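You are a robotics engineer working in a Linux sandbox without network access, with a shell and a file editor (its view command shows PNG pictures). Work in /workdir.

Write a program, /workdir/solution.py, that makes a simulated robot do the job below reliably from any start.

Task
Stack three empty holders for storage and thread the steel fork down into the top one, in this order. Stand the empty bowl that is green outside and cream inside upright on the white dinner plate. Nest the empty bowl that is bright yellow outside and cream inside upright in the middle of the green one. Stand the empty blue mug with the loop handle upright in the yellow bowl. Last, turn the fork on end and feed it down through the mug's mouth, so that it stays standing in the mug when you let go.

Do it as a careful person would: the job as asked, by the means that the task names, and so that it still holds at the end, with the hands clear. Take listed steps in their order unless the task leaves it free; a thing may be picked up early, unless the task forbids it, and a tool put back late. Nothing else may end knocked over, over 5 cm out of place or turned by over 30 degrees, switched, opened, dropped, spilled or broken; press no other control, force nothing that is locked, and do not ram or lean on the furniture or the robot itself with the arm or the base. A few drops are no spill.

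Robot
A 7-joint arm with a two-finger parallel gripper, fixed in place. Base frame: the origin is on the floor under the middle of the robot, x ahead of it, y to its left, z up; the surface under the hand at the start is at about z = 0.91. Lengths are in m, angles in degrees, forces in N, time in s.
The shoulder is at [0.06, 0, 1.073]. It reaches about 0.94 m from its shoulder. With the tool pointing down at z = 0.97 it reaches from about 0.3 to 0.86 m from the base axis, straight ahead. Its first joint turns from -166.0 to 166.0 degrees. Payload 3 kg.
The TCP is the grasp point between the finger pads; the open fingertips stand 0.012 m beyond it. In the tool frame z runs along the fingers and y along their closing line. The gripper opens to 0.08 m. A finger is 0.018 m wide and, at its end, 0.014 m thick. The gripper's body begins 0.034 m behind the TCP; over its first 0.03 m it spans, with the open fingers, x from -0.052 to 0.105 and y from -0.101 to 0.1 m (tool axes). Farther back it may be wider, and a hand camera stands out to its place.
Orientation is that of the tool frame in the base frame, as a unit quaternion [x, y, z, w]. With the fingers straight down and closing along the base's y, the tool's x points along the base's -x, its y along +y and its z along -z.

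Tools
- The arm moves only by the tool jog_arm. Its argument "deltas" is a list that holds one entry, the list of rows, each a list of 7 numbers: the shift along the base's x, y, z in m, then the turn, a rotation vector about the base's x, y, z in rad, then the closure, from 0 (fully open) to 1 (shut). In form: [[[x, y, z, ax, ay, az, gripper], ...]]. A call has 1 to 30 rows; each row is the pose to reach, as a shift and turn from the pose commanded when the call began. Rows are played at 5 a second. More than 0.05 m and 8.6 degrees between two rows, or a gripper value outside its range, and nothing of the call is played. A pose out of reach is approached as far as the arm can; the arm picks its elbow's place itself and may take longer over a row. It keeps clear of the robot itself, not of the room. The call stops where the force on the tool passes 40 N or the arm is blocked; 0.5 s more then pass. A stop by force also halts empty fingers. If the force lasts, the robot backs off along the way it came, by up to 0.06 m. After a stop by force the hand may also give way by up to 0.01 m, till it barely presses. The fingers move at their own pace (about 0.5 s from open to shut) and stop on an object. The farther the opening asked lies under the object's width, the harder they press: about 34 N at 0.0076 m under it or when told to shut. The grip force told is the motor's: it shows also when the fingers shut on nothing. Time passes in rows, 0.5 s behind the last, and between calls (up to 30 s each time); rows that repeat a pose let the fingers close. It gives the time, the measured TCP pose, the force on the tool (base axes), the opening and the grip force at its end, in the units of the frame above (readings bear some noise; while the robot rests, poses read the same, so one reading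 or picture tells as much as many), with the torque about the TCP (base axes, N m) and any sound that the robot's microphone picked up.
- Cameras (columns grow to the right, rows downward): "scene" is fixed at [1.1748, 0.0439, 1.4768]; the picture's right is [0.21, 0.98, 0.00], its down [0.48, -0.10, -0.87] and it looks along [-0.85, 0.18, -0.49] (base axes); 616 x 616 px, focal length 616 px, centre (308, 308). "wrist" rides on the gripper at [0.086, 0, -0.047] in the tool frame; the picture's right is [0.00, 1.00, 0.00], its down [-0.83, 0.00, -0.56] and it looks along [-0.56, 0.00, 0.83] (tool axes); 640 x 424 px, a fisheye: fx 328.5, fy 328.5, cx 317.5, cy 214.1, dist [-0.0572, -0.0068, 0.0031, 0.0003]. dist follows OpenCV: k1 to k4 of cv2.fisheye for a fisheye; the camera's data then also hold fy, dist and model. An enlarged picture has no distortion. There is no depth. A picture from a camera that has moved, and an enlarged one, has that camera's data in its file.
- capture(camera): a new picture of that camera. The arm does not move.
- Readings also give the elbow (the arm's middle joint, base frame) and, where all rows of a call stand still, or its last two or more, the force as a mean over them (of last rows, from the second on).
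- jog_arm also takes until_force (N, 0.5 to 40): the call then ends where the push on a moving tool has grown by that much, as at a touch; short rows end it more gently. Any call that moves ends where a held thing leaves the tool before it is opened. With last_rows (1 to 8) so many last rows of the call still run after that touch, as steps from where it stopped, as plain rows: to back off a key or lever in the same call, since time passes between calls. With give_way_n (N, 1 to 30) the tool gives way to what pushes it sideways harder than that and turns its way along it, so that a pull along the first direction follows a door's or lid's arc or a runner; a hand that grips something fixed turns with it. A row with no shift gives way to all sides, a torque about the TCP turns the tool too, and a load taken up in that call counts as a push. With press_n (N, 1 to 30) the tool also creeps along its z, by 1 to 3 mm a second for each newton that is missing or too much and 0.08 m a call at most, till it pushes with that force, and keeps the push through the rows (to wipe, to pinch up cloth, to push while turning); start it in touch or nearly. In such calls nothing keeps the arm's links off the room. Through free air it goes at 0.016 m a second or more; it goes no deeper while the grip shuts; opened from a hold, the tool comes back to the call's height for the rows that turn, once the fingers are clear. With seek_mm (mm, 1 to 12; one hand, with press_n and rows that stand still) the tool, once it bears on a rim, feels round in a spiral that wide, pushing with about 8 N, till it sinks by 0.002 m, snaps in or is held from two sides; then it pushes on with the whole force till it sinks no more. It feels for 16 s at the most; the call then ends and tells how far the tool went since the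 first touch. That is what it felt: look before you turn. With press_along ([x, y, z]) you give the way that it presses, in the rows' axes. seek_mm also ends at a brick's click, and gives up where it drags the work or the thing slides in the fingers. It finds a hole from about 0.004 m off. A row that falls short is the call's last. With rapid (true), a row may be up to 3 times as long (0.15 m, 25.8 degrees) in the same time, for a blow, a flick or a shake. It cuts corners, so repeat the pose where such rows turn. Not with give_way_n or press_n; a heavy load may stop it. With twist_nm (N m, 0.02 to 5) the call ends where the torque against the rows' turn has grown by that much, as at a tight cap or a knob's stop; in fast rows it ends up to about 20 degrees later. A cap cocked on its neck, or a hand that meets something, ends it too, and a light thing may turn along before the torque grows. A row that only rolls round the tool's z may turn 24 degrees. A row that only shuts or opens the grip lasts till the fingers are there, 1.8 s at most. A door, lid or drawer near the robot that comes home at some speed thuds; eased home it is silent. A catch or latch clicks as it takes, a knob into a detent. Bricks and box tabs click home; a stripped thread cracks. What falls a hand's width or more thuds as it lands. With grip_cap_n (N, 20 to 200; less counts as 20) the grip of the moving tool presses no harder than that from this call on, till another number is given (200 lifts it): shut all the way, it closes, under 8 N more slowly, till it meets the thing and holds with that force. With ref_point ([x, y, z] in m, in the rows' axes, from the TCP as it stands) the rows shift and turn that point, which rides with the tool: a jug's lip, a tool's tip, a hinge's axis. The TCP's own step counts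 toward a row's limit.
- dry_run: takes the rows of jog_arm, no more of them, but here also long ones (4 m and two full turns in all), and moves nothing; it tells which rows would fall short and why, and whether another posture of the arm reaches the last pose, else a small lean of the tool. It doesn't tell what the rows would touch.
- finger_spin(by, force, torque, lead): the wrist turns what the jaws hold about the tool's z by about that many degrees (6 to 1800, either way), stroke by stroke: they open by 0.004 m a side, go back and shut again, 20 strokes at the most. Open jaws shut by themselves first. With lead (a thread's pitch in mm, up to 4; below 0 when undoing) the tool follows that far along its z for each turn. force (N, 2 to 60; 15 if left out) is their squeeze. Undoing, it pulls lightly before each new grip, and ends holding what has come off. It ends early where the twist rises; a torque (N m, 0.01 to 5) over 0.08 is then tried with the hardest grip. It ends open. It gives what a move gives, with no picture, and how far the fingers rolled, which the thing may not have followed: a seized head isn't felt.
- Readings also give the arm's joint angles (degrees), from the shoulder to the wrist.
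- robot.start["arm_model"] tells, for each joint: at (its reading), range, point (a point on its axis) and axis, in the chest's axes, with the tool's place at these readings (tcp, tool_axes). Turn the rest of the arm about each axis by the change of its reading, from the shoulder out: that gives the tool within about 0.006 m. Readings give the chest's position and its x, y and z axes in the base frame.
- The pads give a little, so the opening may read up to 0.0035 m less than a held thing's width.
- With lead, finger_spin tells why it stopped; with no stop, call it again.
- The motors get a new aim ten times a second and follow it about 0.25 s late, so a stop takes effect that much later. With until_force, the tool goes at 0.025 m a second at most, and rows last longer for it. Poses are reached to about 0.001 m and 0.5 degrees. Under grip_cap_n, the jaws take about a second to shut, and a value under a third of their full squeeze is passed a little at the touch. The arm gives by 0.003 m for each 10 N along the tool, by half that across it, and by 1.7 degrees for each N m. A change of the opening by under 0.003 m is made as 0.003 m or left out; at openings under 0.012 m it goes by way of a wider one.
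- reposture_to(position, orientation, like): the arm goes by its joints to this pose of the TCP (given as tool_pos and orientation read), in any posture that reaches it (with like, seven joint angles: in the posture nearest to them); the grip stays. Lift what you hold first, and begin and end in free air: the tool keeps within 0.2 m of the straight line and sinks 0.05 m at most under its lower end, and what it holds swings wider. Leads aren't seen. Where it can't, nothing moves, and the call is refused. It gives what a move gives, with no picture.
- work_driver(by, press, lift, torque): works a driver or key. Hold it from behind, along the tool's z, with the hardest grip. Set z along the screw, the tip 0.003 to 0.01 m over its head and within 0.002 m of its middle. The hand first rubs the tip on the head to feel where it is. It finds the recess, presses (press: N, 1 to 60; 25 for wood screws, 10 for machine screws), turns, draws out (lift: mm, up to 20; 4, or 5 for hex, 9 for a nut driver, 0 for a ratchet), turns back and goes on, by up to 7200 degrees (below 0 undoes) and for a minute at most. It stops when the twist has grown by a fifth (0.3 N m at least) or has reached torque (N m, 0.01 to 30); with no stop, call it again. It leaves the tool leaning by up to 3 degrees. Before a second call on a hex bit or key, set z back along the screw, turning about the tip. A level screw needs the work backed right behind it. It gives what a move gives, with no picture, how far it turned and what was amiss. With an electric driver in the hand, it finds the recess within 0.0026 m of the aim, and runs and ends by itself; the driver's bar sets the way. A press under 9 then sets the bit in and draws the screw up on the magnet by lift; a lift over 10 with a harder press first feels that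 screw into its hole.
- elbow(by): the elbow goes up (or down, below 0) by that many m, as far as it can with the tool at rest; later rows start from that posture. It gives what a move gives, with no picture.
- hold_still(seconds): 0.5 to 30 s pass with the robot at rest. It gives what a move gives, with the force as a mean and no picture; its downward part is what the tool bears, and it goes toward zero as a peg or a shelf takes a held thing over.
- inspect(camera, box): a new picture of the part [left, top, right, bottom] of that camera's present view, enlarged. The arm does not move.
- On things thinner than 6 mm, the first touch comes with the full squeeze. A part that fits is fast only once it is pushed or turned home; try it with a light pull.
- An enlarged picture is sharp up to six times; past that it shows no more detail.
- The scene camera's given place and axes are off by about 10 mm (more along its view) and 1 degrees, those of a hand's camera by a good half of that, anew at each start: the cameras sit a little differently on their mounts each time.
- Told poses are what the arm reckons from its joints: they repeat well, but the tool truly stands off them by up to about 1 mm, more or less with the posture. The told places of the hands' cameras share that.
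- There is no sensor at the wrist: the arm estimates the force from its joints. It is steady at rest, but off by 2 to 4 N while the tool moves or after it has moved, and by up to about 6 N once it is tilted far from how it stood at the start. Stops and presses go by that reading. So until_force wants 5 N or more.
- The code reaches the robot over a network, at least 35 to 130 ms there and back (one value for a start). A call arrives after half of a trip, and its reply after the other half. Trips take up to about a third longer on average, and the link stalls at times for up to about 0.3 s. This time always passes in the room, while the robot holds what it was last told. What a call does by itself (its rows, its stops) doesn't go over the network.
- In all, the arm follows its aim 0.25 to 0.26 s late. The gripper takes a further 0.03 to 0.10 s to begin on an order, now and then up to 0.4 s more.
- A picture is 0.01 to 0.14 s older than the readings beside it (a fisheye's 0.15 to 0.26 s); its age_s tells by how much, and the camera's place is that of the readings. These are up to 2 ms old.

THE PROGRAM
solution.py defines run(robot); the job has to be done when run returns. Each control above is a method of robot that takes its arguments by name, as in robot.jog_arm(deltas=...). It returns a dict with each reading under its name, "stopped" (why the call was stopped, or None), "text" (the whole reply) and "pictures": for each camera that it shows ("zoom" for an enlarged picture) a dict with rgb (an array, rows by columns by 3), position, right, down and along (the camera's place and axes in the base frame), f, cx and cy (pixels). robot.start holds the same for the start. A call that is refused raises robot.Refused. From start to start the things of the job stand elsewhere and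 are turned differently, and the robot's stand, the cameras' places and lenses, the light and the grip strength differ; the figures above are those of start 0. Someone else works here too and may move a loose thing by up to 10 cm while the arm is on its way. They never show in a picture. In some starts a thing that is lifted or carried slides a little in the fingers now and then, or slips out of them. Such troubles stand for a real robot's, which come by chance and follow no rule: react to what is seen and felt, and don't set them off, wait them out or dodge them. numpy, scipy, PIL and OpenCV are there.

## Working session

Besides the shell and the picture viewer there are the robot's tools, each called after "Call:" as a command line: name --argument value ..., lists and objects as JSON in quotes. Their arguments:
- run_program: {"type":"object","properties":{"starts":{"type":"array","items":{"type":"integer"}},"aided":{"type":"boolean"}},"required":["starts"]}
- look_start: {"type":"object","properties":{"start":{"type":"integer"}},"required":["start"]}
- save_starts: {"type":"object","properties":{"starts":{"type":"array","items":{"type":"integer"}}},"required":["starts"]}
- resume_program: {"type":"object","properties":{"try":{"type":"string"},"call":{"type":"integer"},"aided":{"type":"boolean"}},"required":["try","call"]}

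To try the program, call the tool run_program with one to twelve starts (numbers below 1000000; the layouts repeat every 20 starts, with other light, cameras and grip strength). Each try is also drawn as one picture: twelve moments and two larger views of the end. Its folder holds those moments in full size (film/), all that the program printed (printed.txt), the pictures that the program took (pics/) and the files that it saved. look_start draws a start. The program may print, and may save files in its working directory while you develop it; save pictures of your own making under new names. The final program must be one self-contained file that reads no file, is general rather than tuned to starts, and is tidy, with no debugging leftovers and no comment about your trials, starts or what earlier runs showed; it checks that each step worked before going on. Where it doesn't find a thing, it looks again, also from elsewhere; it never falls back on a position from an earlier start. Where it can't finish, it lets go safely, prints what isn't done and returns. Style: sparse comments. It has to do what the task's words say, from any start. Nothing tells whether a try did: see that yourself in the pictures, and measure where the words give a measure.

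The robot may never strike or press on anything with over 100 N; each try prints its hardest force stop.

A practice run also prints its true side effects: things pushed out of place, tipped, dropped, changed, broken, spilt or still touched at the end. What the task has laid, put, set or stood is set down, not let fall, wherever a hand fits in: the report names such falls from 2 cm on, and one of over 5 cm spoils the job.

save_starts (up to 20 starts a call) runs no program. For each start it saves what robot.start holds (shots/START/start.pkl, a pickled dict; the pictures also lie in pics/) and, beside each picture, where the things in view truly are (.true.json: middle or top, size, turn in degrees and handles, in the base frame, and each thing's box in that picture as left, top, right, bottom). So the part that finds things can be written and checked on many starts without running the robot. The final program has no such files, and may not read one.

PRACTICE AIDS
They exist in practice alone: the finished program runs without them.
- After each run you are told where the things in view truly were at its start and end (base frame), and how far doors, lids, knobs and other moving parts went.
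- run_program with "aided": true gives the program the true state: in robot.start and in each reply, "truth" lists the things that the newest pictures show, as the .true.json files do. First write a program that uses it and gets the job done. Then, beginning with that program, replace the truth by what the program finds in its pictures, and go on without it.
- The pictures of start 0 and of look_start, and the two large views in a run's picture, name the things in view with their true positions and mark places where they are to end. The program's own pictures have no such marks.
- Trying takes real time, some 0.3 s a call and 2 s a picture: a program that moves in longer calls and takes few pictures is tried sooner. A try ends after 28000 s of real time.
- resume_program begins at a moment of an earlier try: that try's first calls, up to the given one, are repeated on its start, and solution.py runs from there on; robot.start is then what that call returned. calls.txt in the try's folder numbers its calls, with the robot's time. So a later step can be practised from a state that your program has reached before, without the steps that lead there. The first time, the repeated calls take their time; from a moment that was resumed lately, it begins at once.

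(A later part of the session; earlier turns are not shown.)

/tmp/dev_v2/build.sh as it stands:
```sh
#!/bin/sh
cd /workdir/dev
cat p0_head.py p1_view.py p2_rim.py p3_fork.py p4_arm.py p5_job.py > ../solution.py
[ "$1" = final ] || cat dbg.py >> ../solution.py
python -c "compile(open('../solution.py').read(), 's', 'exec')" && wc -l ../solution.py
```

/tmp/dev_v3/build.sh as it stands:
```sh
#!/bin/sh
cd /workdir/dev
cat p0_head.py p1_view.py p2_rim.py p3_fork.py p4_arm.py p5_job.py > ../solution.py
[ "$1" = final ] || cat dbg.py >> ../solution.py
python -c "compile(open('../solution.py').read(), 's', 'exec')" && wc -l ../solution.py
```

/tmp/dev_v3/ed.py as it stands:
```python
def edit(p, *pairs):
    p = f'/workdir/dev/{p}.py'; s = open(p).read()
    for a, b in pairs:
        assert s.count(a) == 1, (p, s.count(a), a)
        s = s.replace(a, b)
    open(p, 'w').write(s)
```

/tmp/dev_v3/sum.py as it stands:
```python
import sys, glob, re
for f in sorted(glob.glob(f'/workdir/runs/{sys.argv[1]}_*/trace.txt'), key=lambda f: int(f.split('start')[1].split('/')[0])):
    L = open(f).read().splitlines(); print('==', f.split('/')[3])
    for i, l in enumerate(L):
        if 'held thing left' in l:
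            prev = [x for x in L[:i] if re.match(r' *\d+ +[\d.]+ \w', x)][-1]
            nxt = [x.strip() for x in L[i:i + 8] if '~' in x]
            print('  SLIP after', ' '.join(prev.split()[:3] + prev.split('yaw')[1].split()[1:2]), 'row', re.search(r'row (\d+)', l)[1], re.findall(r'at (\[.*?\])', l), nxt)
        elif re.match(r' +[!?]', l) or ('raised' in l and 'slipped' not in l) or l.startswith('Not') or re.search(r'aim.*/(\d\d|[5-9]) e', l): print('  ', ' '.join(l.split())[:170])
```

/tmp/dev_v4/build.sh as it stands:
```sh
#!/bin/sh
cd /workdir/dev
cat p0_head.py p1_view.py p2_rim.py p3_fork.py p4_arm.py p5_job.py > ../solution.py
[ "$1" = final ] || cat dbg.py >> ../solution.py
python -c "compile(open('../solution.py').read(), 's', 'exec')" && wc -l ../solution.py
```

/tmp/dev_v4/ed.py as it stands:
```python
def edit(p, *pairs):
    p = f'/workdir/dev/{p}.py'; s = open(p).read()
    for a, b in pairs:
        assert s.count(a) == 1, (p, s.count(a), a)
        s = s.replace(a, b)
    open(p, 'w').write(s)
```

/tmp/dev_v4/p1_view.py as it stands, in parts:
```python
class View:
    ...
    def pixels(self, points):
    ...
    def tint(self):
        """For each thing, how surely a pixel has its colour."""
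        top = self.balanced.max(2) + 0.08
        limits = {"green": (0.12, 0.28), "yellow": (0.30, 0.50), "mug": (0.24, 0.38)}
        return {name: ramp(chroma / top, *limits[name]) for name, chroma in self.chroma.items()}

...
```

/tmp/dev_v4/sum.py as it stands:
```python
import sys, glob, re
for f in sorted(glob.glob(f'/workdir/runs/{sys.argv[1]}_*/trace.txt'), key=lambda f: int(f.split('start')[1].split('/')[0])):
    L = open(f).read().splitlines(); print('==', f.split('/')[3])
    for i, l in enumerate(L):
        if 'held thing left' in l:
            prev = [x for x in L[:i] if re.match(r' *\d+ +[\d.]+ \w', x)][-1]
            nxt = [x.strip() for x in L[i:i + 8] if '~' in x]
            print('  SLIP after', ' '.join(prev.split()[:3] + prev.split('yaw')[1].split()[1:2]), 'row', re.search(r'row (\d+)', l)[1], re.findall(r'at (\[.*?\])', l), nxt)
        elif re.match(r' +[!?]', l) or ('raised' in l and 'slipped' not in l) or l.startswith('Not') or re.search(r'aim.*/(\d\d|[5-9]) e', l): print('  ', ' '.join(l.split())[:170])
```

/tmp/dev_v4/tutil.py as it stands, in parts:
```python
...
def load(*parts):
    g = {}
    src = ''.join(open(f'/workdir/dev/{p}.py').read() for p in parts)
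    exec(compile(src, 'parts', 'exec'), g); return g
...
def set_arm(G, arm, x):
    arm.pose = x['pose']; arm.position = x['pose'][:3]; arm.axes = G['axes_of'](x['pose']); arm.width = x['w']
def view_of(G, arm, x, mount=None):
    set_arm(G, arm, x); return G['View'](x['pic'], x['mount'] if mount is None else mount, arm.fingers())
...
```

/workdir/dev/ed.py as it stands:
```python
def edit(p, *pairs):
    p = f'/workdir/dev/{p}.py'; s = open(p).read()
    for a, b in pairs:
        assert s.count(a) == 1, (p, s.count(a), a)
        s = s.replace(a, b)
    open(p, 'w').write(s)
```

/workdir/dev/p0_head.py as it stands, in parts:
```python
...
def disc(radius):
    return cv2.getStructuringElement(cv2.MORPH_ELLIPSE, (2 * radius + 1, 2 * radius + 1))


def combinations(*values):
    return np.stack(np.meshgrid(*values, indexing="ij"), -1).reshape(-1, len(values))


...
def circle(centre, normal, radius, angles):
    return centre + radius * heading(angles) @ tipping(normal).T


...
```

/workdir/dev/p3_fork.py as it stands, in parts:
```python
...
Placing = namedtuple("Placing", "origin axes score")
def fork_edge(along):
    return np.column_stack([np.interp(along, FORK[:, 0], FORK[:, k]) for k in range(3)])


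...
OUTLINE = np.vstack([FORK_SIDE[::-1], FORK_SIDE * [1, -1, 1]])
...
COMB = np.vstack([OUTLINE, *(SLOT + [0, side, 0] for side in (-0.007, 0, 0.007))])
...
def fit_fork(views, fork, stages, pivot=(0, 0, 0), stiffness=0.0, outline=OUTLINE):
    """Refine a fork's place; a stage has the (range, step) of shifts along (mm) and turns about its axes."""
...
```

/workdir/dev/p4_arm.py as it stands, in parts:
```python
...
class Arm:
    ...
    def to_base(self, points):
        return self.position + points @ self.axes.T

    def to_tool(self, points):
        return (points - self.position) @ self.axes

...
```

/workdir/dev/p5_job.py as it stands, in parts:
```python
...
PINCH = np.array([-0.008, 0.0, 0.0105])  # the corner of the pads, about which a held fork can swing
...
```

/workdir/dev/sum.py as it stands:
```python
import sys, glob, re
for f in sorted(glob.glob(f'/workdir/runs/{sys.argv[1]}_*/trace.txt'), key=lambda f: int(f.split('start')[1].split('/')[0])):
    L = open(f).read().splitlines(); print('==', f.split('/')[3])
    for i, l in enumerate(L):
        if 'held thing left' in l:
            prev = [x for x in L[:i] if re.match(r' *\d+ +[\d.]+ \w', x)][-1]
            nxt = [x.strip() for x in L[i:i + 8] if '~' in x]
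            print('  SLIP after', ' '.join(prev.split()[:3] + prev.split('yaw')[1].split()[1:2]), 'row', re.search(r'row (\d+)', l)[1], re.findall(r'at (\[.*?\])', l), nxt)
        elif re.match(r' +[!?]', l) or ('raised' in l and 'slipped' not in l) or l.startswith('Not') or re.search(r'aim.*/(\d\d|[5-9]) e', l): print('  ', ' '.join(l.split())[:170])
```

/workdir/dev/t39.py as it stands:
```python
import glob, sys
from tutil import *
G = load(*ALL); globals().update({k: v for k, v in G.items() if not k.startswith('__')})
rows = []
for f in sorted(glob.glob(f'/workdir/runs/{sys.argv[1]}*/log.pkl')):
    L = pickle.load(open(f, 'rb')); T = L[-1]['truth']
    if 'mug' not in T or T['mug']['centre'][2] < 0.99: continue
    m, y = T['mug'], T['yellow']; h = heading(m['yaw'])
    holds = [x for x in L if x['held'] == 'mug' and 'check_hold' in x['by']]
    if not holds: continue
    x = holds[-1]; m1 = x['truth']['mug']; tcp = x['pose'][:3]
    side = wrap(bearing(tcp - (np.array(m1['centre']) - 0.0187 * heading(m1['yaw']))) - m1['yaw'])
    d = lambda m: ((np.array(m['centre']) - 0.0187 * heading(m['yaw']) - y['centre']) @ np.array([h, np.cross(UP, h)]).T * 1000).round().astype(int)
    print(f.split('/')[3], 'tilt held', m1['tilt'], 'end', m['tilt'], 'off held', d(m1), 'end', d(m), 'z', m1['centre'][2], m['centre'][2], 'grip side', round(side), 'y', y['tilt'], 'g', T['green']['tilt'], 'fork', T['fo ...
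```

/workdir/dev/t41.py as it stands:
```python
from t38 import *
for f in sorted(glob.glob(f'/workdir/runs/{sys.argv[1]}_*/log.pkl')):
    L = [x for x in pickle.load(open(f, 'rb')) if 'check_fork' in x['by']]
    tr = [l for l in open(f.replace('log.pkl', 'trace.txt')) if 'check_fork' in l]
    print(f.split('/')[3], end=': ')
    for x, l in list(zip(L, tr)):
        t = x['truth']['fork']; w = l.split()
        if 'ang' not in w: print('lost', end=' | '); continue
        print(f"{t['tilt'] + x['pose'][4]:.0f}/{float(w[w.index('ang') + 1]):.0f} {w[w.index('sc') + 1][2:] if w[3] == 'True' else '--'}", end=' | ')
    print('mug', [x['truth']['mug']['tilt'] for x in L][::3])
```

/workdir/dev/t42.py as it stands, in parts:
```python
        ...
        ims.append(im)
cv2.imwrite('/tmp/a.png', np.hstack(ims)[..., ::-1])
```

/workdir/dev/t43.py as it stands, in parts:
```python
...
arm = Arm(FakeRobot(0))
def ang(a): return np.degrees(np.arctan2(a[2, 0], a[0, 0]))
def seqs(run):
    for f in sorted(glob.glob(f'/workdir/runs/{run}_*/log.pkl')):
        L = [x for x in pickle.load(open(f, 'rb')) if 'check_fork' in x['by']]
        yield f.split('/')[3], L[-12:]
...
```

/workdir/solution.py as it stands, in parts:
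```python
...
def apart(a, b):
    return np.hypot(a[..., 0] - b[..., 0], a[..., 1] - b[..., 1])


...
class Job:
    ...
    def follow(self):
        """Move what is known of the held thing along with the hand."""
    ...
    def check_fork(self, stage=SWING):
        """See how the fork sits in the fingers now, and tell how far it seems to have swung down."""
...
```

Call:
run_program --starts '[84,85,86,87,88,89,90,91,92,93,94,95]' --aided true

```text
start 84: the program ran to its end; ended at 213 s after 101 calls; force stops 0; side effects: none; picture: runs/037_start84/film.png
truly, at the start (base frame, m): cereal bowl middle [0.39, 0.546, 0.944], turned -132.0 degrees; dinner plate middle [0.493, 0.288, 0.922], turned -45.0 degrees; cereal bowl middle [0.622, 0.079, 0.944], turned 137.0 degrees; mug middle [0.205, 0.427, 0.957], turned 91.0 degrees; fork middle [0.059, 0.607, 0.921], turned -107.0 degrees
truly, at the end (base frame, m): cereal bowl middle [0.496, 0.29, 0.95], turned -157.0 degrees; dinner plate middle [0.493, 0.288, 0.922], turned -45.0 degrees; cereal bowl middle [0.494, 0.291, 0.975], turned 127.0 degrees; mug middle [0.495, 0.303, 1.001], turned 87.0 degrees; fork middle [0.504, 0.31, 1.042], turned -106.0 degrees
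truly, parts that move: top worktop unit drawer slides from 0 (shut) to 475 (open) mm: 0 at the start, 0 to 0 on the way, 0 at the end; second worktop unit drawer slides from 0 (shut) to 475 (open) mm: 0 at the start, 0 to 0 on the way, 0 at the end

cpu 30

start 85: the program ran to its end; ended at 239 s after 115 calls; force stops 0; side effects: none; picture: runs/037_start85/film.png
truly, at the start (base frame, m): cereal bowl middle [0.363, 0.602, 0.944], turned 147.0 degrees; dinner plate middle [0.474, 0.342, 0.922], turned -146.0 degrees; cereal bowl middle [0.653, 0.166, 0.944], turned -137.0 degrees; mug middle [0.232, 0.513, 0.957], turned -60.0 degrees; fork middle [0.141, 0.675, 0.921], turned -173.0 degrees
truly, at the end (base frame, m): cereal bowl middle [0.475, 0.343, 0.95], turned 126.0 degrees; dinner plate middle [0.474, 0.342, 0.922], turned -145.0 degrees; cereal bowl middle [0.476, 0.344, 0.975], turned -129.0 degrees; mug middle [0.481, 0.333, 1.002], turned -64.0 degrees; fork middle [0.497, 0.338, 1.042], turned 156.0 degrees

cpu 31

start 86: the program ran to its end; ended at 242 s after 117 calls; force stops 0; side effects: none; picture: runs/037_start86/film.png
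truly, at the start (base frame, m): cereal bowl middle [0.316, 0.568, 0.944], turned -80.0 degrees; dinner plate middle [0.526, 0.354, 0.922], turned -44.0 degrees; cereal bowl middle [0.605, 0.068, 0.944], turned 141.0 degrees; mug middle [0.188, 0.409, 0.957], turned 28.0 degrees; fork middle [0.157, 0.597, 0.921], turned -134.0 degrees; ramekin middle [0.746, 0.286, 0.939], turned -45.0 degrees; chip bowl middle [0.87, 0.163, 0.953], turned -45.0 degrees
truly, at the end (base frame, m): cereal bowl middle [0.525, 0.357, 0.95], turned -120.0 degrees; dinner plate middle [0.526, 0.354, 0.922], turned -44.0 degrees; cereal bowl middle [0.527, 0.359, 0.975], turned 155.0 degrees; mug middle [0.538, 0.364, 1.002], turned 24.0 degrees; fork middle [0.539, 0.377, 1.042], turned -130.0 degrees; ramekin middle [0.746, 0.286, 0.939], turned -45.0 degrees

cpu 31

start 87: the program ran to its end; ended at 218 s after 100 calls; force stops 0; side effects: none; picture: runs/037_start87/film.png
truly, at the start (base frame, m): cereal bowl middle [0.412, 0.53, 0.944], turned -49.0 degrees; dinner plate middle [0.528, 0.253, 0.922], turned -45.0 degrees; cereal bowl middle [0.658, 0.017, 0.944], turned -48.0 degrees; mug middle [0.304, 0.382, 0.957], turned -88.0 degrees; fork middle [0.139, 0.507, 0.921], turned 60.0 degrees
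truly, at the end (base frame, m): cereal bowl middle [0.529, 0.255, 0.95], turned -75.0 degrees; dinner plate middle [0.528, 0.253, 0.922], turned -45.0 degrees; cereal bowl middle [0.529, 0.254, 0.975], turned -54.0 degrees; mug middle [0.529, 0.241, 1.001], turned -89.0 degrees; fork middle [0.504, 0.25, 1.042], turned 27.0 degrees; ramekin middle [0.817, 0.216, 0.939], turned -45.0 degrees
truly, parts that move: top worktop unit drawer slides from 0 (shut) to 475 (open) mm: 0 at the start, 0 to 0 on the way, 0 at the end

cpu 32

start 88: the program ran to its end; ended at 242 s after 116 calls; force stops 0; side effects: none; picture: runs/037_start88/film.png
truly, at the start (base frame, m): cereal bowl middle [0.403, 0.448, 0.944], turned 133.0 degrees; dinner plate middle [0.528, 0.253, 0.922], turned -45.0 degrees; cereal bowl middle [0.698, 0.072, 0.944], turned 45.0 degrees; mug middle [0.26, 0.357, 0.957], turned -85.0 degrees; fork middle [0.098, 0.516, 0.921], turned 105.0 degrees
truly, at the end (base frame, m): cereal bowl middle [0.528, 0.25, 0.95], turned 122.0 degrees; dinner plate middle [0.528, 0.253, 0.922], turned -45.0 degrees; cereal bowl middle [0.529, 0.251, 0.975], turned 50.0 degrees; mug middle [0.53, 0.239, 1.001], turned -86.0 degrees; fork middle [0.503, 0.246, 1.042], turned 31.0 degrees

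cpu 31

start 89: the program ran to its end; ended at 234 s after 115 calls; force stops 0; side effects: none; picture: runs/037_start89/film.png
truly, at the start (base frame, m): cereal bowl middle [0.385, 0.561, 0.944], turned 143.0 degrees; dinner plate middle [0.554, 0.387, 0.922], turned -140.0 degrees; cereal bowl middle [0.691, 0.159, 0.944], turned -45.0 degrees; mug middle [0.217, 0.46, 0.957], turned 95.0 degrees; fork middle [0.188, 0.74, 0.921], turned -34.0 degrees
truly, at the end (base frame, m): cereal bowl middle [0.551, 0.389, 0.95], turned 141.0 degrees; dinner plate middle [0.554, 0.387, 0.922], turned -140.0 degrees; cereal bowl middle [0.548, 0.387, 0.975], turned -36.0 degrees; mug middle [0.544, 0.398, 1.001], turned 102.0 degrees; fork middle [0.535, 0.405, 1.042], turned -61.0 degrees
truly, parts that move: top worktop unit drawer slides from 0 (shut) to 475 (open) mm: 0 at the start, 0 to 0 on the way, 0 at the end; second worktop unit drawer slides from 0 (shut) to 475 (open) mm: 0 at the start, 0 to 0 on the way, 0 at the end

cpu 30

start 90: the program ran to its end; ended at 224 s after 111 calls; force stops 0; side effects: none; picture: runs/037_start90/film.png
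truly, at the start (base frame, m): cereal bowl middle [0.41, 0.543, 0.944], turned 144.0 degrees; dinner plate middle [0.54, 0.265, 0.922], turned 136.0 degrees; cereal bowl middle [0.72, 0.068, 0.944], turned 8.0 degrees; mug middle [0.248, 0.412, 0.957], turned -148.0 degrees; fork middle [0.128, 0.565, 0.921], turned 29.0 degrees
truly, at the end (base frame, m): cereal bowl middle [0.54, 0.264, 0.95], turned 132.0 degrees; dinner plate middle [0.54, 0.265, 0.922], turned 136.0 degrees; cereal bowl middle [0.538, 0.263, 0.975], turned 18.0 degrees; mug middle [0.528, 0.256, 1.002], turned -136.0 degrees; fork middle [0.517, 0.255, 1.042], turned 28.0 degrees; ramekin middle [0.817, 0.286, 0.939], turned -45.0 degrees
Trying again: the mug is no longer where it was
cpu 29

start 91: the program ran to its end; ended at 237 s after 116 calls; force stops 0; side effects: none; picture: runs/037_start91/film.png
truly, at the start (base frame, m): cereal bowl middle [0.306, 0.54, 0.944], turned 49.0 degrees; dinner plate middle [0.458, 0.323, 0.922], turned -45.0 degrees; cereal bowl middle [0.612, 0.007, 0.944], turned 44.0 degrees; mug middle [0.203, 0.399, 0.957], turned -168.0 degrees; fork middle [0.073, 0.609, 0.921], turned 32.0 degrees
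truly, at the end (base frame, m): cereal bowl middle [0.46, 0.324, 0.95], turned 15.0 degrees; dinner plate middle [0.458, 0.323, 0.922], turned -45.0 degrees; cereal bowl middle [0.457, 0.325, 0.975], turned 45.0 degrees; mug middle [0.446, 0.32, 1.002], turned -163.0 degrees; fork middle [0.441, 0.312, 1.042], turned 31.0 degrees; ramekin middle [0.746, 0.286, 0.939], turned -45.0 degrees
Trying again: the load slipped out of the fingers
cpu 38

start 92: the program ran to its end; ended at 219 s after 101 calls; force stops 0; side effects: none; picture: runs/037_start92/film.png
truly, at the start (base frame, m): cereal bowl middle [0.407, 0.494, 0.944], turned -52.0 degrees; dinner plate middle [0.528, 0.252, 0.922], turned -45.0 degrees; cereal bowl middle [0.694, -0.022, 0.944], turned -87.0 degrees; mug middle [0.26, 0.357, 0.957], turned 19.0 degrees; fork middle [0.158, 0.472, 0.921], turned 60.0 degrees
truly, at the end (base frame, m): cereal bowl middle [0.53, 0.254, 0.95], turned -77.0 degrees; dinner plate middle [0.528, 0.252, 0.922], turned -45.0 degrees; cereal bowl middle [0.532, 0.254, 0.975], turned -89.0 degrees; mug middle [0.545, 0.256, 1.001], turned 17.0 degrees; fork middle [0.55, 0.231, 1.038], turned 141.0 degrees

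cpu 29

start 93: the program ran to its end; ended at 212 s after 104 calls; force stops 0; side effects: none; picture: runs/037_start93/film.png
truly, at the start (base frame, m): cereal bowl middle [0.375, 0.587, 0.944], turned -45.0 degrees; dinner plate middle [0.558, 0.352, 0.922], turned 125.0 degrees; cereal bowl middle [0.728, 0.059, 0.944], turned -67.0 degrees; mug middle [0.269, 0.48, 0.957], turned 43.0 degrees; fork middle [0.128, 0.692, 0.921], turned -5.0 degrees
truly, at the end (base frame, m): cereal bowl middle [0.557, 0.351, 0.95], turned -67.0 degrees; dinner plate middle [0.558, 0.352, 0.922], turned 125.0 degrees; cereal bowl middle [0.557, 0.35, 0.975], turned -68.0 degrees; mug middle [0.565, 0.359, 1.001], turned 49.0 degrees; fork middle [0.56, 0.371, 1.041], turned -103.0 degrees
truly, parts that move: top worktop unit drawer slides from 0 (shut) to 475 (open) mm: 0 at the start, 0 to 0 on the way, 0 at the end; second worktop unit drawer slides from 0 (shut) to 475 (open) mm: 0 at the start, 0 to 0 on the way, 0 at the end

cpu 30

start 94: the program ran to its end; ended at 269 s after 117 calls; force stops 0; side effects: none; picture: runs/037_start94/film.png
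truly, at the start (base frame, m): cereal bowl middle [0.375, 0.587, 0.944], turned -45.0 degrees; dinner plate middle [0.515, 0.4, 0.922], turned -48.0 degrees; cereal bowl middle [0.617, 0.135, 0.944], turned 85.0 degrees; mug middle [0.257, 0.467, 0.957], turned -10.0 degrees; fork middle [0.134, 0.694, 0.921], turned -99.0 degrees
truly, at the end (base frame, m): cereal bowl middle [0.517, 0.401, 0.95], turned -47.0 degrees; dinner plate middle [0.515, 0.4, 0.922], turned -48.0 degrees; cereal bowl middle [0.515, 0.402, 0.975], turned 94.0 degrees; mug middle [0.528, 0.401, 1.001], turned -9.0 degrees; fork middle [0.525, 0.425, 1.041], turned -126.0 degrees
truly, parts that move: top worktop unit drawer slides from 0 (shut) to 475 (open) mm: 0 at the start, 0 to 0 on the way, 0 at the end; second worktop unit drawer slides from 0 (shut) to 475 (open) mm: 0 at the start, 0 to 0 on the way, 0 at the end

cpu 32

start 95: the program ran to its end; ended at 261 s after 118 calls; force stops 0; side effects: none; picture: runs/037_start95/film.png
truly, at the start (base frame, m): cereal bowl middle [0.424, 0.632, 0.944], turned -64.0 degrees; dinner plate middle [0.528, 0.394, 0.922], turned -45.0 degrees; cereal bowl middle [0.669, 0.103, 0.944], turned 133.0 degrees; mug middle [0.262, 0.512, 0.957], turned -35.0 degrees; fork middle [0.21, 0.783, 0.921], turned 141.0 degrees
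truly, at the end (base frame, m): cereal bowl middle [0.53, 0.393, 0.95], turned -68.0 degrees; dinner plate middle [0.528, 0.394, 0.922], turned -45.0 degrees; cereal bowl middle [0.527, 0.393, 0.975], turned 127.0 degrees; mug middle [0.536, 0.385, 1.001], turned -33.0 degrees; fork middle [0.505, 0.371, 1.04], turned 57.0 degrees
truly, parts that move: top worktop unit drawer slides from 0 (shut) to 475 (open) mm: 0 at the start, 0 to 0 on the way, 0 at the end; second worktop unit drawer slides from 0 (shut) to 475 (open) mm: 0 at the start, 0 to 0 on the way, 0 at the end; left pan cupboard door turns from 0 (shut) to 108 (open) degrees: 0 at the start, 0 to 0 on the way, 0 at the end

cpu 30
```

```bash
cd /workdir/dev && python t39.py 037 | cut -c1-140; python t41.py 037; grep -h "standing score" ../runs/037*/trace.txt | awk '{printf "%s ", $3}'; python sum.py 037 | grep -v "^==" | cut -c1-200
```

```text
037_start84 tilt held 0 end 0 off held [-7  0] end [-7  0] z 1.001 1.001 grip side 166 y 0 g 0 fork 61
037_start85 tilt held 1 end 1 off held [-7  0] end [-7  0] z 1.002 1.002 grip side 144 y 0 g 0 fork 60
037_start86 tilt held 0 end 1 off held [-7  0] end [-7  0] z 1.002 1.002 grip side 84 y 0 g 0 fork 60
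037_start87 tilt held 1 end 3 off held [-7 -1] end [-6  0] z 1.002 1.001 grip side 173 y 0 g 0 fork 63
037_start88 tilt held 1 end 1 off held [-7  0] end [-7  0] z 1.001 1.001 grip side 157 y 0 g 0 fork 62
037_start89 tilt held 2 end 3 off held [-7  3] end [-7  2] z 1.002 1.001 grip side 158 y 0 g 0 fork 60
037_start90 tilt held 2 end 1 off held [-7 -1] end [-7 -2] z 1.002 1.002 grip side -137 y 0 g 0 fork 59
037_start91 tilt held 1 end 1 off held [-7  2] end [-7  2] z 1.002 1.002 grip side 77 y 0 g 0 fork 61
037_start92 tilt held 1 end 7 off held [-7  2] end [-6 -2] z 1.002 1.001 grip side 83 y 0 g 0 fork 57
037_start93 tilt held 1 end 1 off held [-7  0] end [-7  0] z 1.001 1.001 grip side -150 y 0 g 0 fork 59
037_start94 tilt held 1 end 1 off held [-7  0] end [-6  1] z 1.001 1.001 grip side 106 y 0 g 0 fork 61
037_start95 tilt held 2 end 5 off held [-6  0] end [-7 -2] z 1.001 1.001 grip side 130 y 0 g 0 fork 56
037_start84: 30/30 -- | 30/30 -- | 30/29 -- | 28/29 -- | mug [1, 0]
037_start85: 30/30 -- | 30/30 -- | 31/30 -- | 29/17 -- | mug [1, 1]
037_start86: 30/30 -- | 30/31 -- | 30/29 -- | 27/29 -- | mug [0, 0]
037_start87: 30/30 -- | 30/26 -- | 30/30 -- | 29/28 -- | mug [3, 3]
037_start88: 30/30 -- | 35/36 -- | 44/47 -- | 44/47 -- | mug [1, 1]
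037_start89: 30/30 -- | 30/31 -- | 30/35 -- | 30/30 -- | mug [3, 3]
037_start90: 30/30 -- | 30/30 -- | 30/29 -- | 26/23 -- | mug [2, 1]
037_start91: 30/30 -- | 30/30 -- | 30/29 -- | 29/27 -- | mug [1, 1]
037_start92: 30/30 -- | 30/29 -- | 30/29 -- | 28/88 -- | mug [6, 3]
037_start93: 30/30 -- | 30/30 -- | 30/31 -- | 26/24 -- | mug [1, 1]
037_start94: 30/30 -- | 30/30 -- | 30/30 -- | 27/27 -- | mug [1, 1]
037_start95: 30/30 -- | 30/30 -- | 34/33 -- | 33/33 -- | mug [2, 2]
0.62 0.64 0.64 0.66 0.68 0.67 0.68 0.62 0.53 0.65 0.66 0.69   SLIP after 83 177.6 pick_fork fork row 13 ['[0.2443, 0.4836, 0.9669]'] ['~ fork moved [ 0.085 -0.095  0.   ] tilt 0']
   60 131.1 pick raised Trouble('the mug is no longer where it was')
  SLIP after 26 73.5 pick green row 7 ['[0.2417, 0.5532, 1.0485]'] ['~ green moved [-0.02   0.006 -0.001] tilt 0']
```

View /workdir/runs/037_start92/film.png

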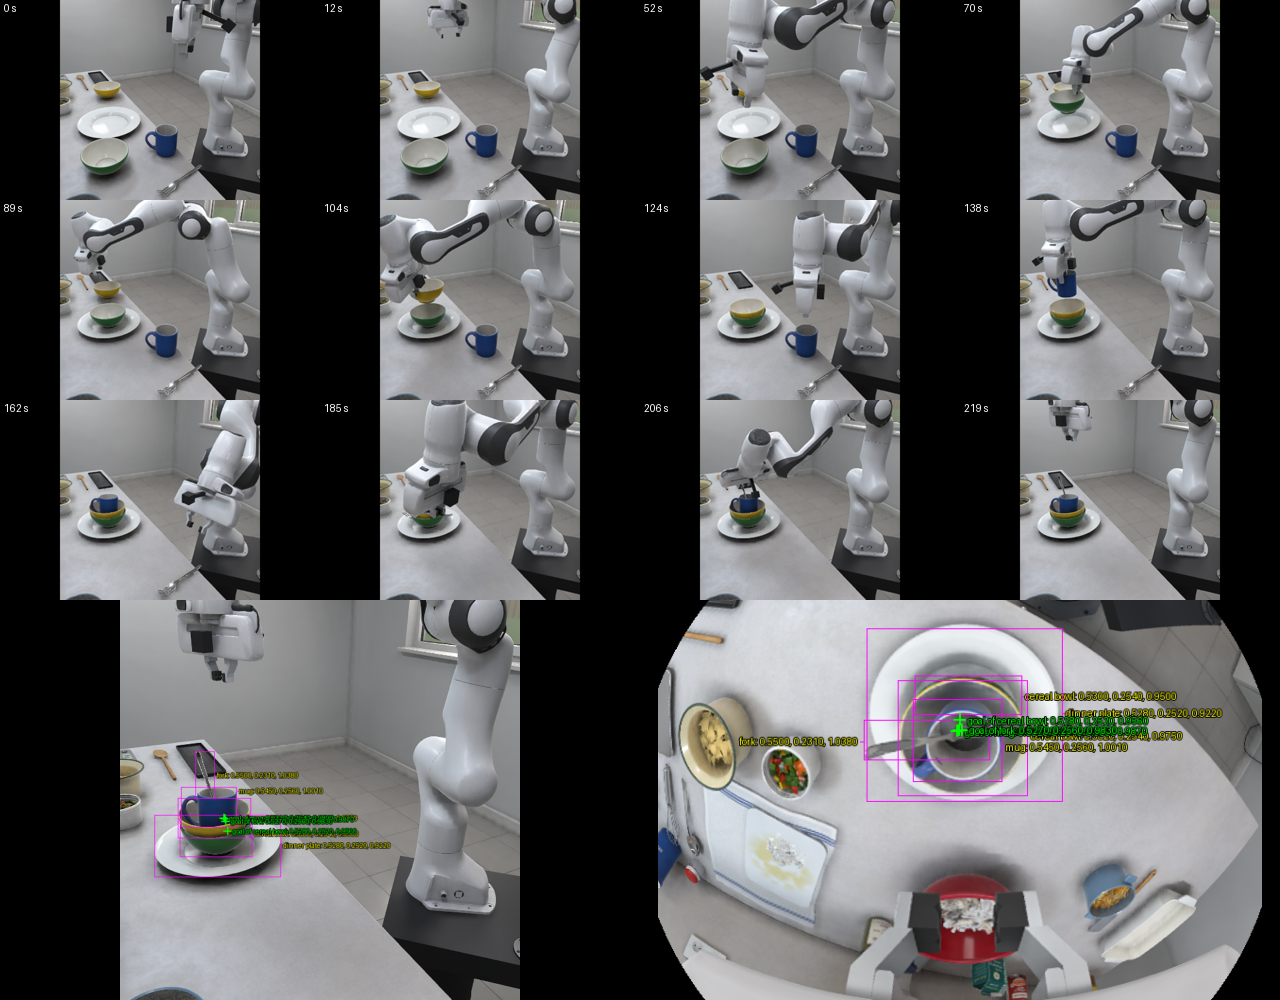

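```bash
cd /workdir/dev && cat > t46.py <<'E'
from t43 import *
ims = []
for s, i in ((92, 2), (92, 3), (85, 2), (85, 3), (89, 1), (89, 2), (87, 0), (87, 1)):
    L = [x for x in pickle.load(open(f'/workdir/runs/037_start{s}/log.pkl', 'rb')) if 'check_fork' in x['by']][-4:]
    x = L[i]; v = view_of(G, arm, x); hold = Placing(*L[max(i, 1)]['hold'], 0)
    im = cv2.resize(np.ascontiguousarray(v.rgb[:330, 230:410]), None, fx=1, fy=1)
    im = cv2.resize(im, None, fx=2, fy=2, interpolation=cv2.INTER_CUBIC)[:460]
    for p in v.pixels(arm.to_base(hold.origin + COMB @ hold.axes.T)): cv2.circle(im, (int((p[0] - 230) * 2 + 1), int(p[1] * 2 + 1)), 1, (255, 0, 0), -1)
    cv2.putText(im, f'{s} {i}', (2, 450), 0, 0.6, (255, 255, 0), 2); ims.append(im)
cv2.imwrite('/tmp/a.png', np.vstack([np.hstack(ims[:4]), np.hstack(ims[4:])])[..., ::-1])
E
python t46.py
```

```text
(no output)
```

View /tmp/a.png

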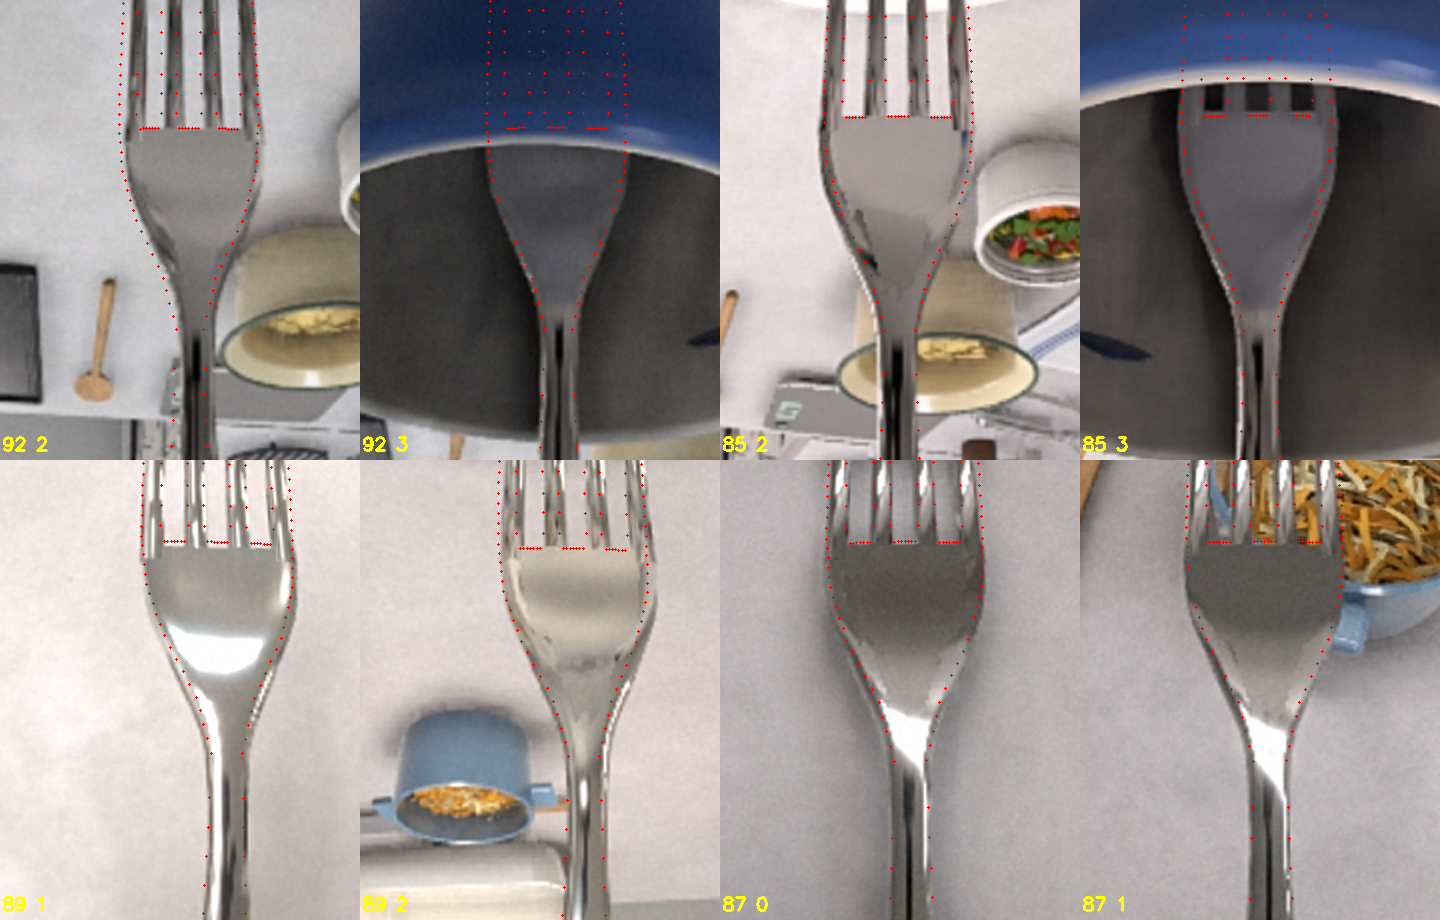

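```bash
cd /workdir/dev && cat > t47.py <<'E'
from t43 import *
def comb(n, step):
    slot = np.vstack([fork_edge(np.arange(0.096, 0.05, -step)) * [1, 0, 1] - [0, 0.0022, 0], combinations([0.049], np.linspace(-0.0016, 0.0016, n), [0.0025]),
                  fork_edge(np.arange(0.096, 0.05, -step)[::-1]) * [1, 0, 1] + [0, 0.0022, 0]])
    return np.vstack([OUTLINE, *(slot + [0, side, 0] for side in (-0.007, 0, 0.007))])
V = {'n7': (comb(7, 0.004), 1, 0.001), 'n7 mask': (comb(7, 0.004), 0, 0.001), 'n14 mask': (comb(14, 0.004), 0, 0.001), 'n14 mask s2': (comb(14, 0.004), 0, 0.002), 'n21 mask s2': (comb(21, 0.004), 0, 0.002), 'n14 .5': (comb(14, 0.004), 0, 0.002, 0.5)}
R = {k: [] for k in V}
for run in sys.argv[1:]:
  for name, L in seqs(run):
    L = L[-12:] if run == '036' else L[-4:]
    views = [view_of(G, arm, x) for x in L]; sights = [(v.sight * (cv2.dilate(v.tint['mug'], disc(3)) < 0.5), v.sight) for v in views]
    for key, (outline, raw, stiff, *fine) in V.items():
        hold = Placing(*L[0]['hold'], 0); keep = None
        for i, (x, v) in enumerate(zip(L, views)):
            if run == '036' and i in (3, 4, 5, 7, 8, 9, 10): continue
            set_arm(G, arm, x); v.sight = sights[i][raw]
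            f0 = Placing(arm.to_base(hold.origin), arm.axes @ hold.axes, 0)
            stage = dict(y=(1, 0.5), pitch=(60, fine[0] if fine else 1), yaw=(1, 0.5)) if i else dict(x=(8, 0.5), y=(2, 0.5), z=(2, 1), yaw=(2, 0.5))
            f = fit_fork([v], f0, [stage], (PINCH - hold.origin) @ hold.axes, stiff, outline)
            new = Placing(arm.to_tool(f.origin), arm.axes.T @ f.axes, f.score); true = x['truth']['fork']['tilt'] + x['pose'][4]
            R[key].append((min(i, 3), ang(new.axes) - true, f.score, ang(new.axes) - ang(hold.axes), true - ang(hold.axes)))
            if f.score > 0.45 and i < 3: hold = new
np.set_printoptions(suppress=True, linewidth=170)
for key, r in R.items():
    r = np.array(r); air = (r[:, 0] == 1) | (r[:, 0] == 2); deep = r[:, 0] == 3; out = deep & (r[:, 4] < -12)
    print(key, 'air', np.sort(r[air, 1]).round()[[0, 1, 2, -3, -2, -1]], r[air, 2].min().round(2), '| in', np.sort(r[deep & ~out, 3]).round()[[0, 1, 2, -3, -2, -1]], '| out', r[out, 3].round(), r[out, 4].round())
E
time python t47.py 036 037
```

```text
n7 air [-4. -1. -1.  4.  5.  6.] 0.55 | in [-15. -13.  -8.   3.   6.  59.] | out [-24. -29.  51. -29. -25.] [-26. -24. -22. -28. -28.]
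n7 mask air [-4. -1. -1.  4.  5.  6.] 0.55 | in [-7. -6. -5.  5.  6.  7.] | out [-24. -18.  51. -29. -25.] [-26. -24. -22. -28. -28.]
n14 mask air [-2. -2. -2.  3.  5.  5.] 0.53 | in [-12.  -8.  -8.   5.   6.   7.] | out [-24. -29.  51. -28. -25.] [-26. -24. -22. -28. -28.]
n14 mask s2 air [-2. -2. -2.  3.  5.  5.] 0.53 | in [-12.  -8.  -6.   5.   6.   7.] | out [-24. -29.  51. -28. -25.] [-26. -24. -22. -28. -28.]
n21 mask s2 air [-2. -2. -2.  3.  5.  5.] 0.52 | in [-12.  -8.  -8.   5.   6.   7.] | out [-24. -29.  51.  24. -25.] [-26. -24. -22. -28. -28.]
n14 .5 air [-2. -2. -1.  3.  5.  5.] 0.53 | in [-12.  -9.  -8.   5.   5.   6.] | out [-24. -29.  51. -27. -26.] [-26. -23. -22. -27. -28.]
real	1m42.286s
user	1m34.575s
sys	0m13.399s
```

```bash
cd /workdir/dev && python - <<'E'
from ed import edit
edit('p3_fork', ('np.linspace(-0.0016, 0.0016, 7)', 'np.linspace(-0.0016, 0.0016, 10)'))
edit('p5_job',
('''and tell how far it seems to have swung down."""''', '''and tell how far it seems to have swung."""'''),
('''        self.follow()
        fork = fit_fork([view]''', '''        self.follow()
        view.sight *= cv2.dilate(view.tint["mug"], disc(3)) < 0.5  # the mug's wall may hide the tines
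        fork = fit_fork([view]'''),
('return -np.degrees(np.arcsin(fork.axes[:, 0] @ self.fork.axes[:, 2]))', 'return np.degrees(np.arcsin(abs(fork.axes[:, 0] @ self.fork.axes[:, 2])))'),
('self.check_fork() < -15', 'self.check_fork() > 15'))
E
cat > e11.py <<'E'


_cf = Job.check_fork; _once = []
def _check(j, *a):
    o = _cf(j, *a)
    if not _once and j.arm.pose[2] > 1.15 and apart(j.arm.pose, j.rims['mug'].centre) < 0.1:
        err = (17, 20, -17, 25)[int(np.asarray(j.robot.start['pictures']['scene']['rgb']).sum()) % 4]; _once.append(1); print('Err', err)
        R = Rotation.from_euler('y', -err, degrees=True).as_matrix(); _once.append(j.hold)
        j.hold = Placing(PINCH + R @ (j.hold.origin - PINCH), R @ j.hold.axes, 0)
    return o
Job.check_fork = _check
E
cd ..; sh dev/build.sh; cat dev/e11.py >> solution.py
```

```text
1432 ../solution.py
```

Call:
run_program --starts '[84,87,92,93,96,97]' --aided true

```text
start 84: the program ran to its end; ended at 262 s after 127 calls; force stops 0; side effects: none; picture: runs/038_start84/film.png
truly, at the start (base frame, m): cereal bowl middle [0.39, 0.546, 0.944], turned -132.0 degrees; dinner plate middle [0.493, 0.288, 0.922], turned -45.0 degrees; cereal bowl middle [0.622, 0.079, 0.944], turned 137.0 degrees; mug middle [0.205, 0.427, 0.957], turned 91.0 degrees; fork middle [0.059, 0.607, 0.921], turned -107.0 degrees
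truly, at the end (base frame, m): cereal bowl middle [0.496, 0.291, 0.95], turned -157.0 degrees; dinner plate middle [0.493, 0.288, 0.922], turned -45.0 degrees; cereal bowl middle [0.495, 0.291, 0.975], turned 127.0 degrees; mug middle [0.495, 0.305, 1.0], turned 87.0 degrees; fork middle [0.488, 0.31, 1.041], turned -74.0 degrees
truly, parts that move: top worktop unit drawer slides from 0 (shut) to 475 (open) mm: 0 at the start, 0 to 0 on the way, 0 at the end; second worktop unit drawer slides from 0 (shut) to 475 (open) mm: 0 at the start, 0 to 0 on the way, 0 at the end
Err 20; Trying again: the fork would not go in
cpu 29

start 87: the program ran to its end; ended at 278 s after 133 calls; force stops 0; side effects: none; picture: runs/038_start87/film.png
truly, at the start (base frame, m): cereal bowl middle [0.412, 0.53, 0.944], turned -49.0 degrees; dinner plate middle [0.528, 0.253, 0.922], turned -45.0 degrees; cereal bowl middle [0.658, 0.017, 0.944], turned -48.0 degrees; mug middle [0.304, 0.382, 0.957], turned -88.0 degrees; fork middle [0.139, 0.507, 0.921], turned 60.0 degrees
truly, at the end (base frame, m): cereal bowl middle [0.53, 0.253, 0.95], turned -58.0 degrees; dinner plate middle [0.528, 0.253, 0.922], turned -45.0 degrees; cereal bowl middle [0.533, 0.255, 0.975], turned -55.0 degrees; mug middle [0.533, 0.241, 1.001], turned -87.0 degrees; fork middle [0.504, 0.266, 1.039], turned -4.0 degrees
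truly, parts that move: top worktop unit drawer slides from 0 (shut) to 475 (open) mm: 0 at the start, 0 to 0 on the way, 0 at the end; left pan cupboard door turns from 0 (shut) to 108 (open) degrees: 0 at the start, 0 to 0 on the way, 0 at the end
Trying again: the green bowl is no longer where it was; Err 17; Trying again: the fork would not go in
cpu 33

start 92: the program ran to its end; ended at 285 s after 138 calls; force stops 0; side effects: none; picture: runs/038_start92/film.png
truly, at the start (base frame, m): cereal bowl middle [0.407, 0.494, 0.944], turned -52.0 degrees; dinner plate middle [0.528, 0.252, 0.922], turned -45.0 degrees; cereal bowl middle [0.694, -0.022, 0.944], turned -87.0 degrees; mug middle [0.26, 0.357, 0.957], turned 19.0 degrees; fork middle [0.158, 0.472, 0.921], turned 60.0 degrees
truly, at the end (base frame, m): cereal bowl middle [0.529, 0.257, 0.95], turned -79.0 degrees; dinner plate middle [0.528, 0.252, 0.922], turned -45.0 degrees; cereal bowl middle [0.532, 0.257, 0.975], turned -86.0 degrees; mug middle [0.544, 0.261, 1.0], turned 17.0 degrees; fork middle [0.549, 0.264, 1.041], turned -157.0 degrees; ramekin middle [0.817, 0.216, 0.939], turned -45.0 degrees
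Trying again: the fingers missed the fork; Err 20; Trying again: the fork would not go in
cpu 29

start 93: the program ran to its end; ended at 262 s after 130 calls; force stops 0; side effects: none; picture: runs/038_start93/film.png
truly, at the start (base frame, m): cereal bowl middle [0.375, 0.587, 0.944], turned -45.0 degrees; dinner plate middle [0.558, 0.352, 0.922], turned 125.0 degrees; cereal bowl middle [0.728, 0.059, 0.944], turned -67.0 degrees; mug middle [0.269, 0.48, 0.957], turned 43.0 degrees; fork middle [0.128, 0.692, 0.921], turned -5.0 degrees
truly, at the end (base frame, m): cereal bowl middle [0.556, 0.352, 0.95], turned -67.0 degrees; dinner plate middle [0.558, 0.352, 0.922], turned 125.0 degrees; cereal bowl middle [0.555, 0.352, 0.975], turned -68.0 degrees; mug middle [0.564, 0.361, 1.001], turned 49.0 degrees; fork middle [0.57, 0.366, 1.041], turned -133.0 degrees; ramekin middle [0.817, 0.287, 0.939], turned -45.0 degrees
truly, parts that move: top worktop unit drawer slides from 0 (shut) to 475 (open) mm: 0 at the start, 0 to 0 on the way, 0 at the end; second worktop unit drawer slides from 0 (shut) to 475 (open) mm: 0 at the start, 0 to 0 on the way, 0 at the end
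Err 25; Trying again: the fork would not go in
cpu 30

start 96: the program ran to its end; ended at 290 s after 137 calls; force stops 0; side effects: none; picture: runs/038_start96/film.png
truly, at the start (base frame, m): cereal bowl middle [0.4, 0.585, 0.944], turned 148.0 degrees; dinner plate middle [0.528, 0.323, 0.922], turned -45.0 degrees; cereal bowl middle [0.637, 0.073, 0.944], turned 51.0 degrees; mug middle [0.243, 0.488, 0.957], turned 142.0 degrees; fork middle [0.19, 0.577, 0.921], turned 52.0 degrees
truly, at the end (base frame, m): cereal bowl middle [0.532, 0.325, 0.95], turned 122.0 degrees; dinner plate middle [0.528, 0.323, 0.922], turned -45.0 degrees; cereal bowl middle [0.533, 0.323, 0.975], turned 57.0 degrees; mug middle [0.524, 0.332, 1.001], turned 139.0 degrees; fork middle [0.562, 0.326, 1.042], turned -165.0 degrees; ramekin middle [0.817, 0.286, 0.939], turned -45.0 degrees
Trying again: the yellow bowl is no longer where it was; Err 25; Trying again: the fork would not go in
cpu 30

start 97: the program ran to its end; ended at 262 s after 125 calls; force stops 0; side effects: none; picture: runs/038_start97/film.png
truly, at the start (base frame, m): cereal bowl middle [0.39, 0.615, 0.944], turned 132.0 degrees; dinner plate middle [0.564, 0.359, 0.922], turned -45.0 degrees; cereal bowl middle [0.73, 0.195, 0.944], turned -129.0 degrees; mug middle [0.244, 0.5, 0.957], turned -180.0 degrees; fork middle [0.176, 0.595, 0.921], turned 54.0 degrees
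truly, at the end (base frame, m): cereal bowl middle [0.566, 0.357, 0.95], turned 123.0 degrees; dinner plate middle [0.564, 0.359, 0.922], turned -45.0 degrees; cereal bowl middle [0.567, 0.357, 0.975], turned -128.0 degrees; mug middle [0.553, 0.359, 1.0], turned 174.0 degrees; fork middle [0.548, 0.363, 1.041], turned -15.0 degrees
truly, parts that move: left pan cupboard door turns from 0 (shut) to 108 (open) degrees: 0 at the start, 0 to 0 on the way, 0 at the end
Err 17; Trying again: the fork would not go in
cpu 29
```

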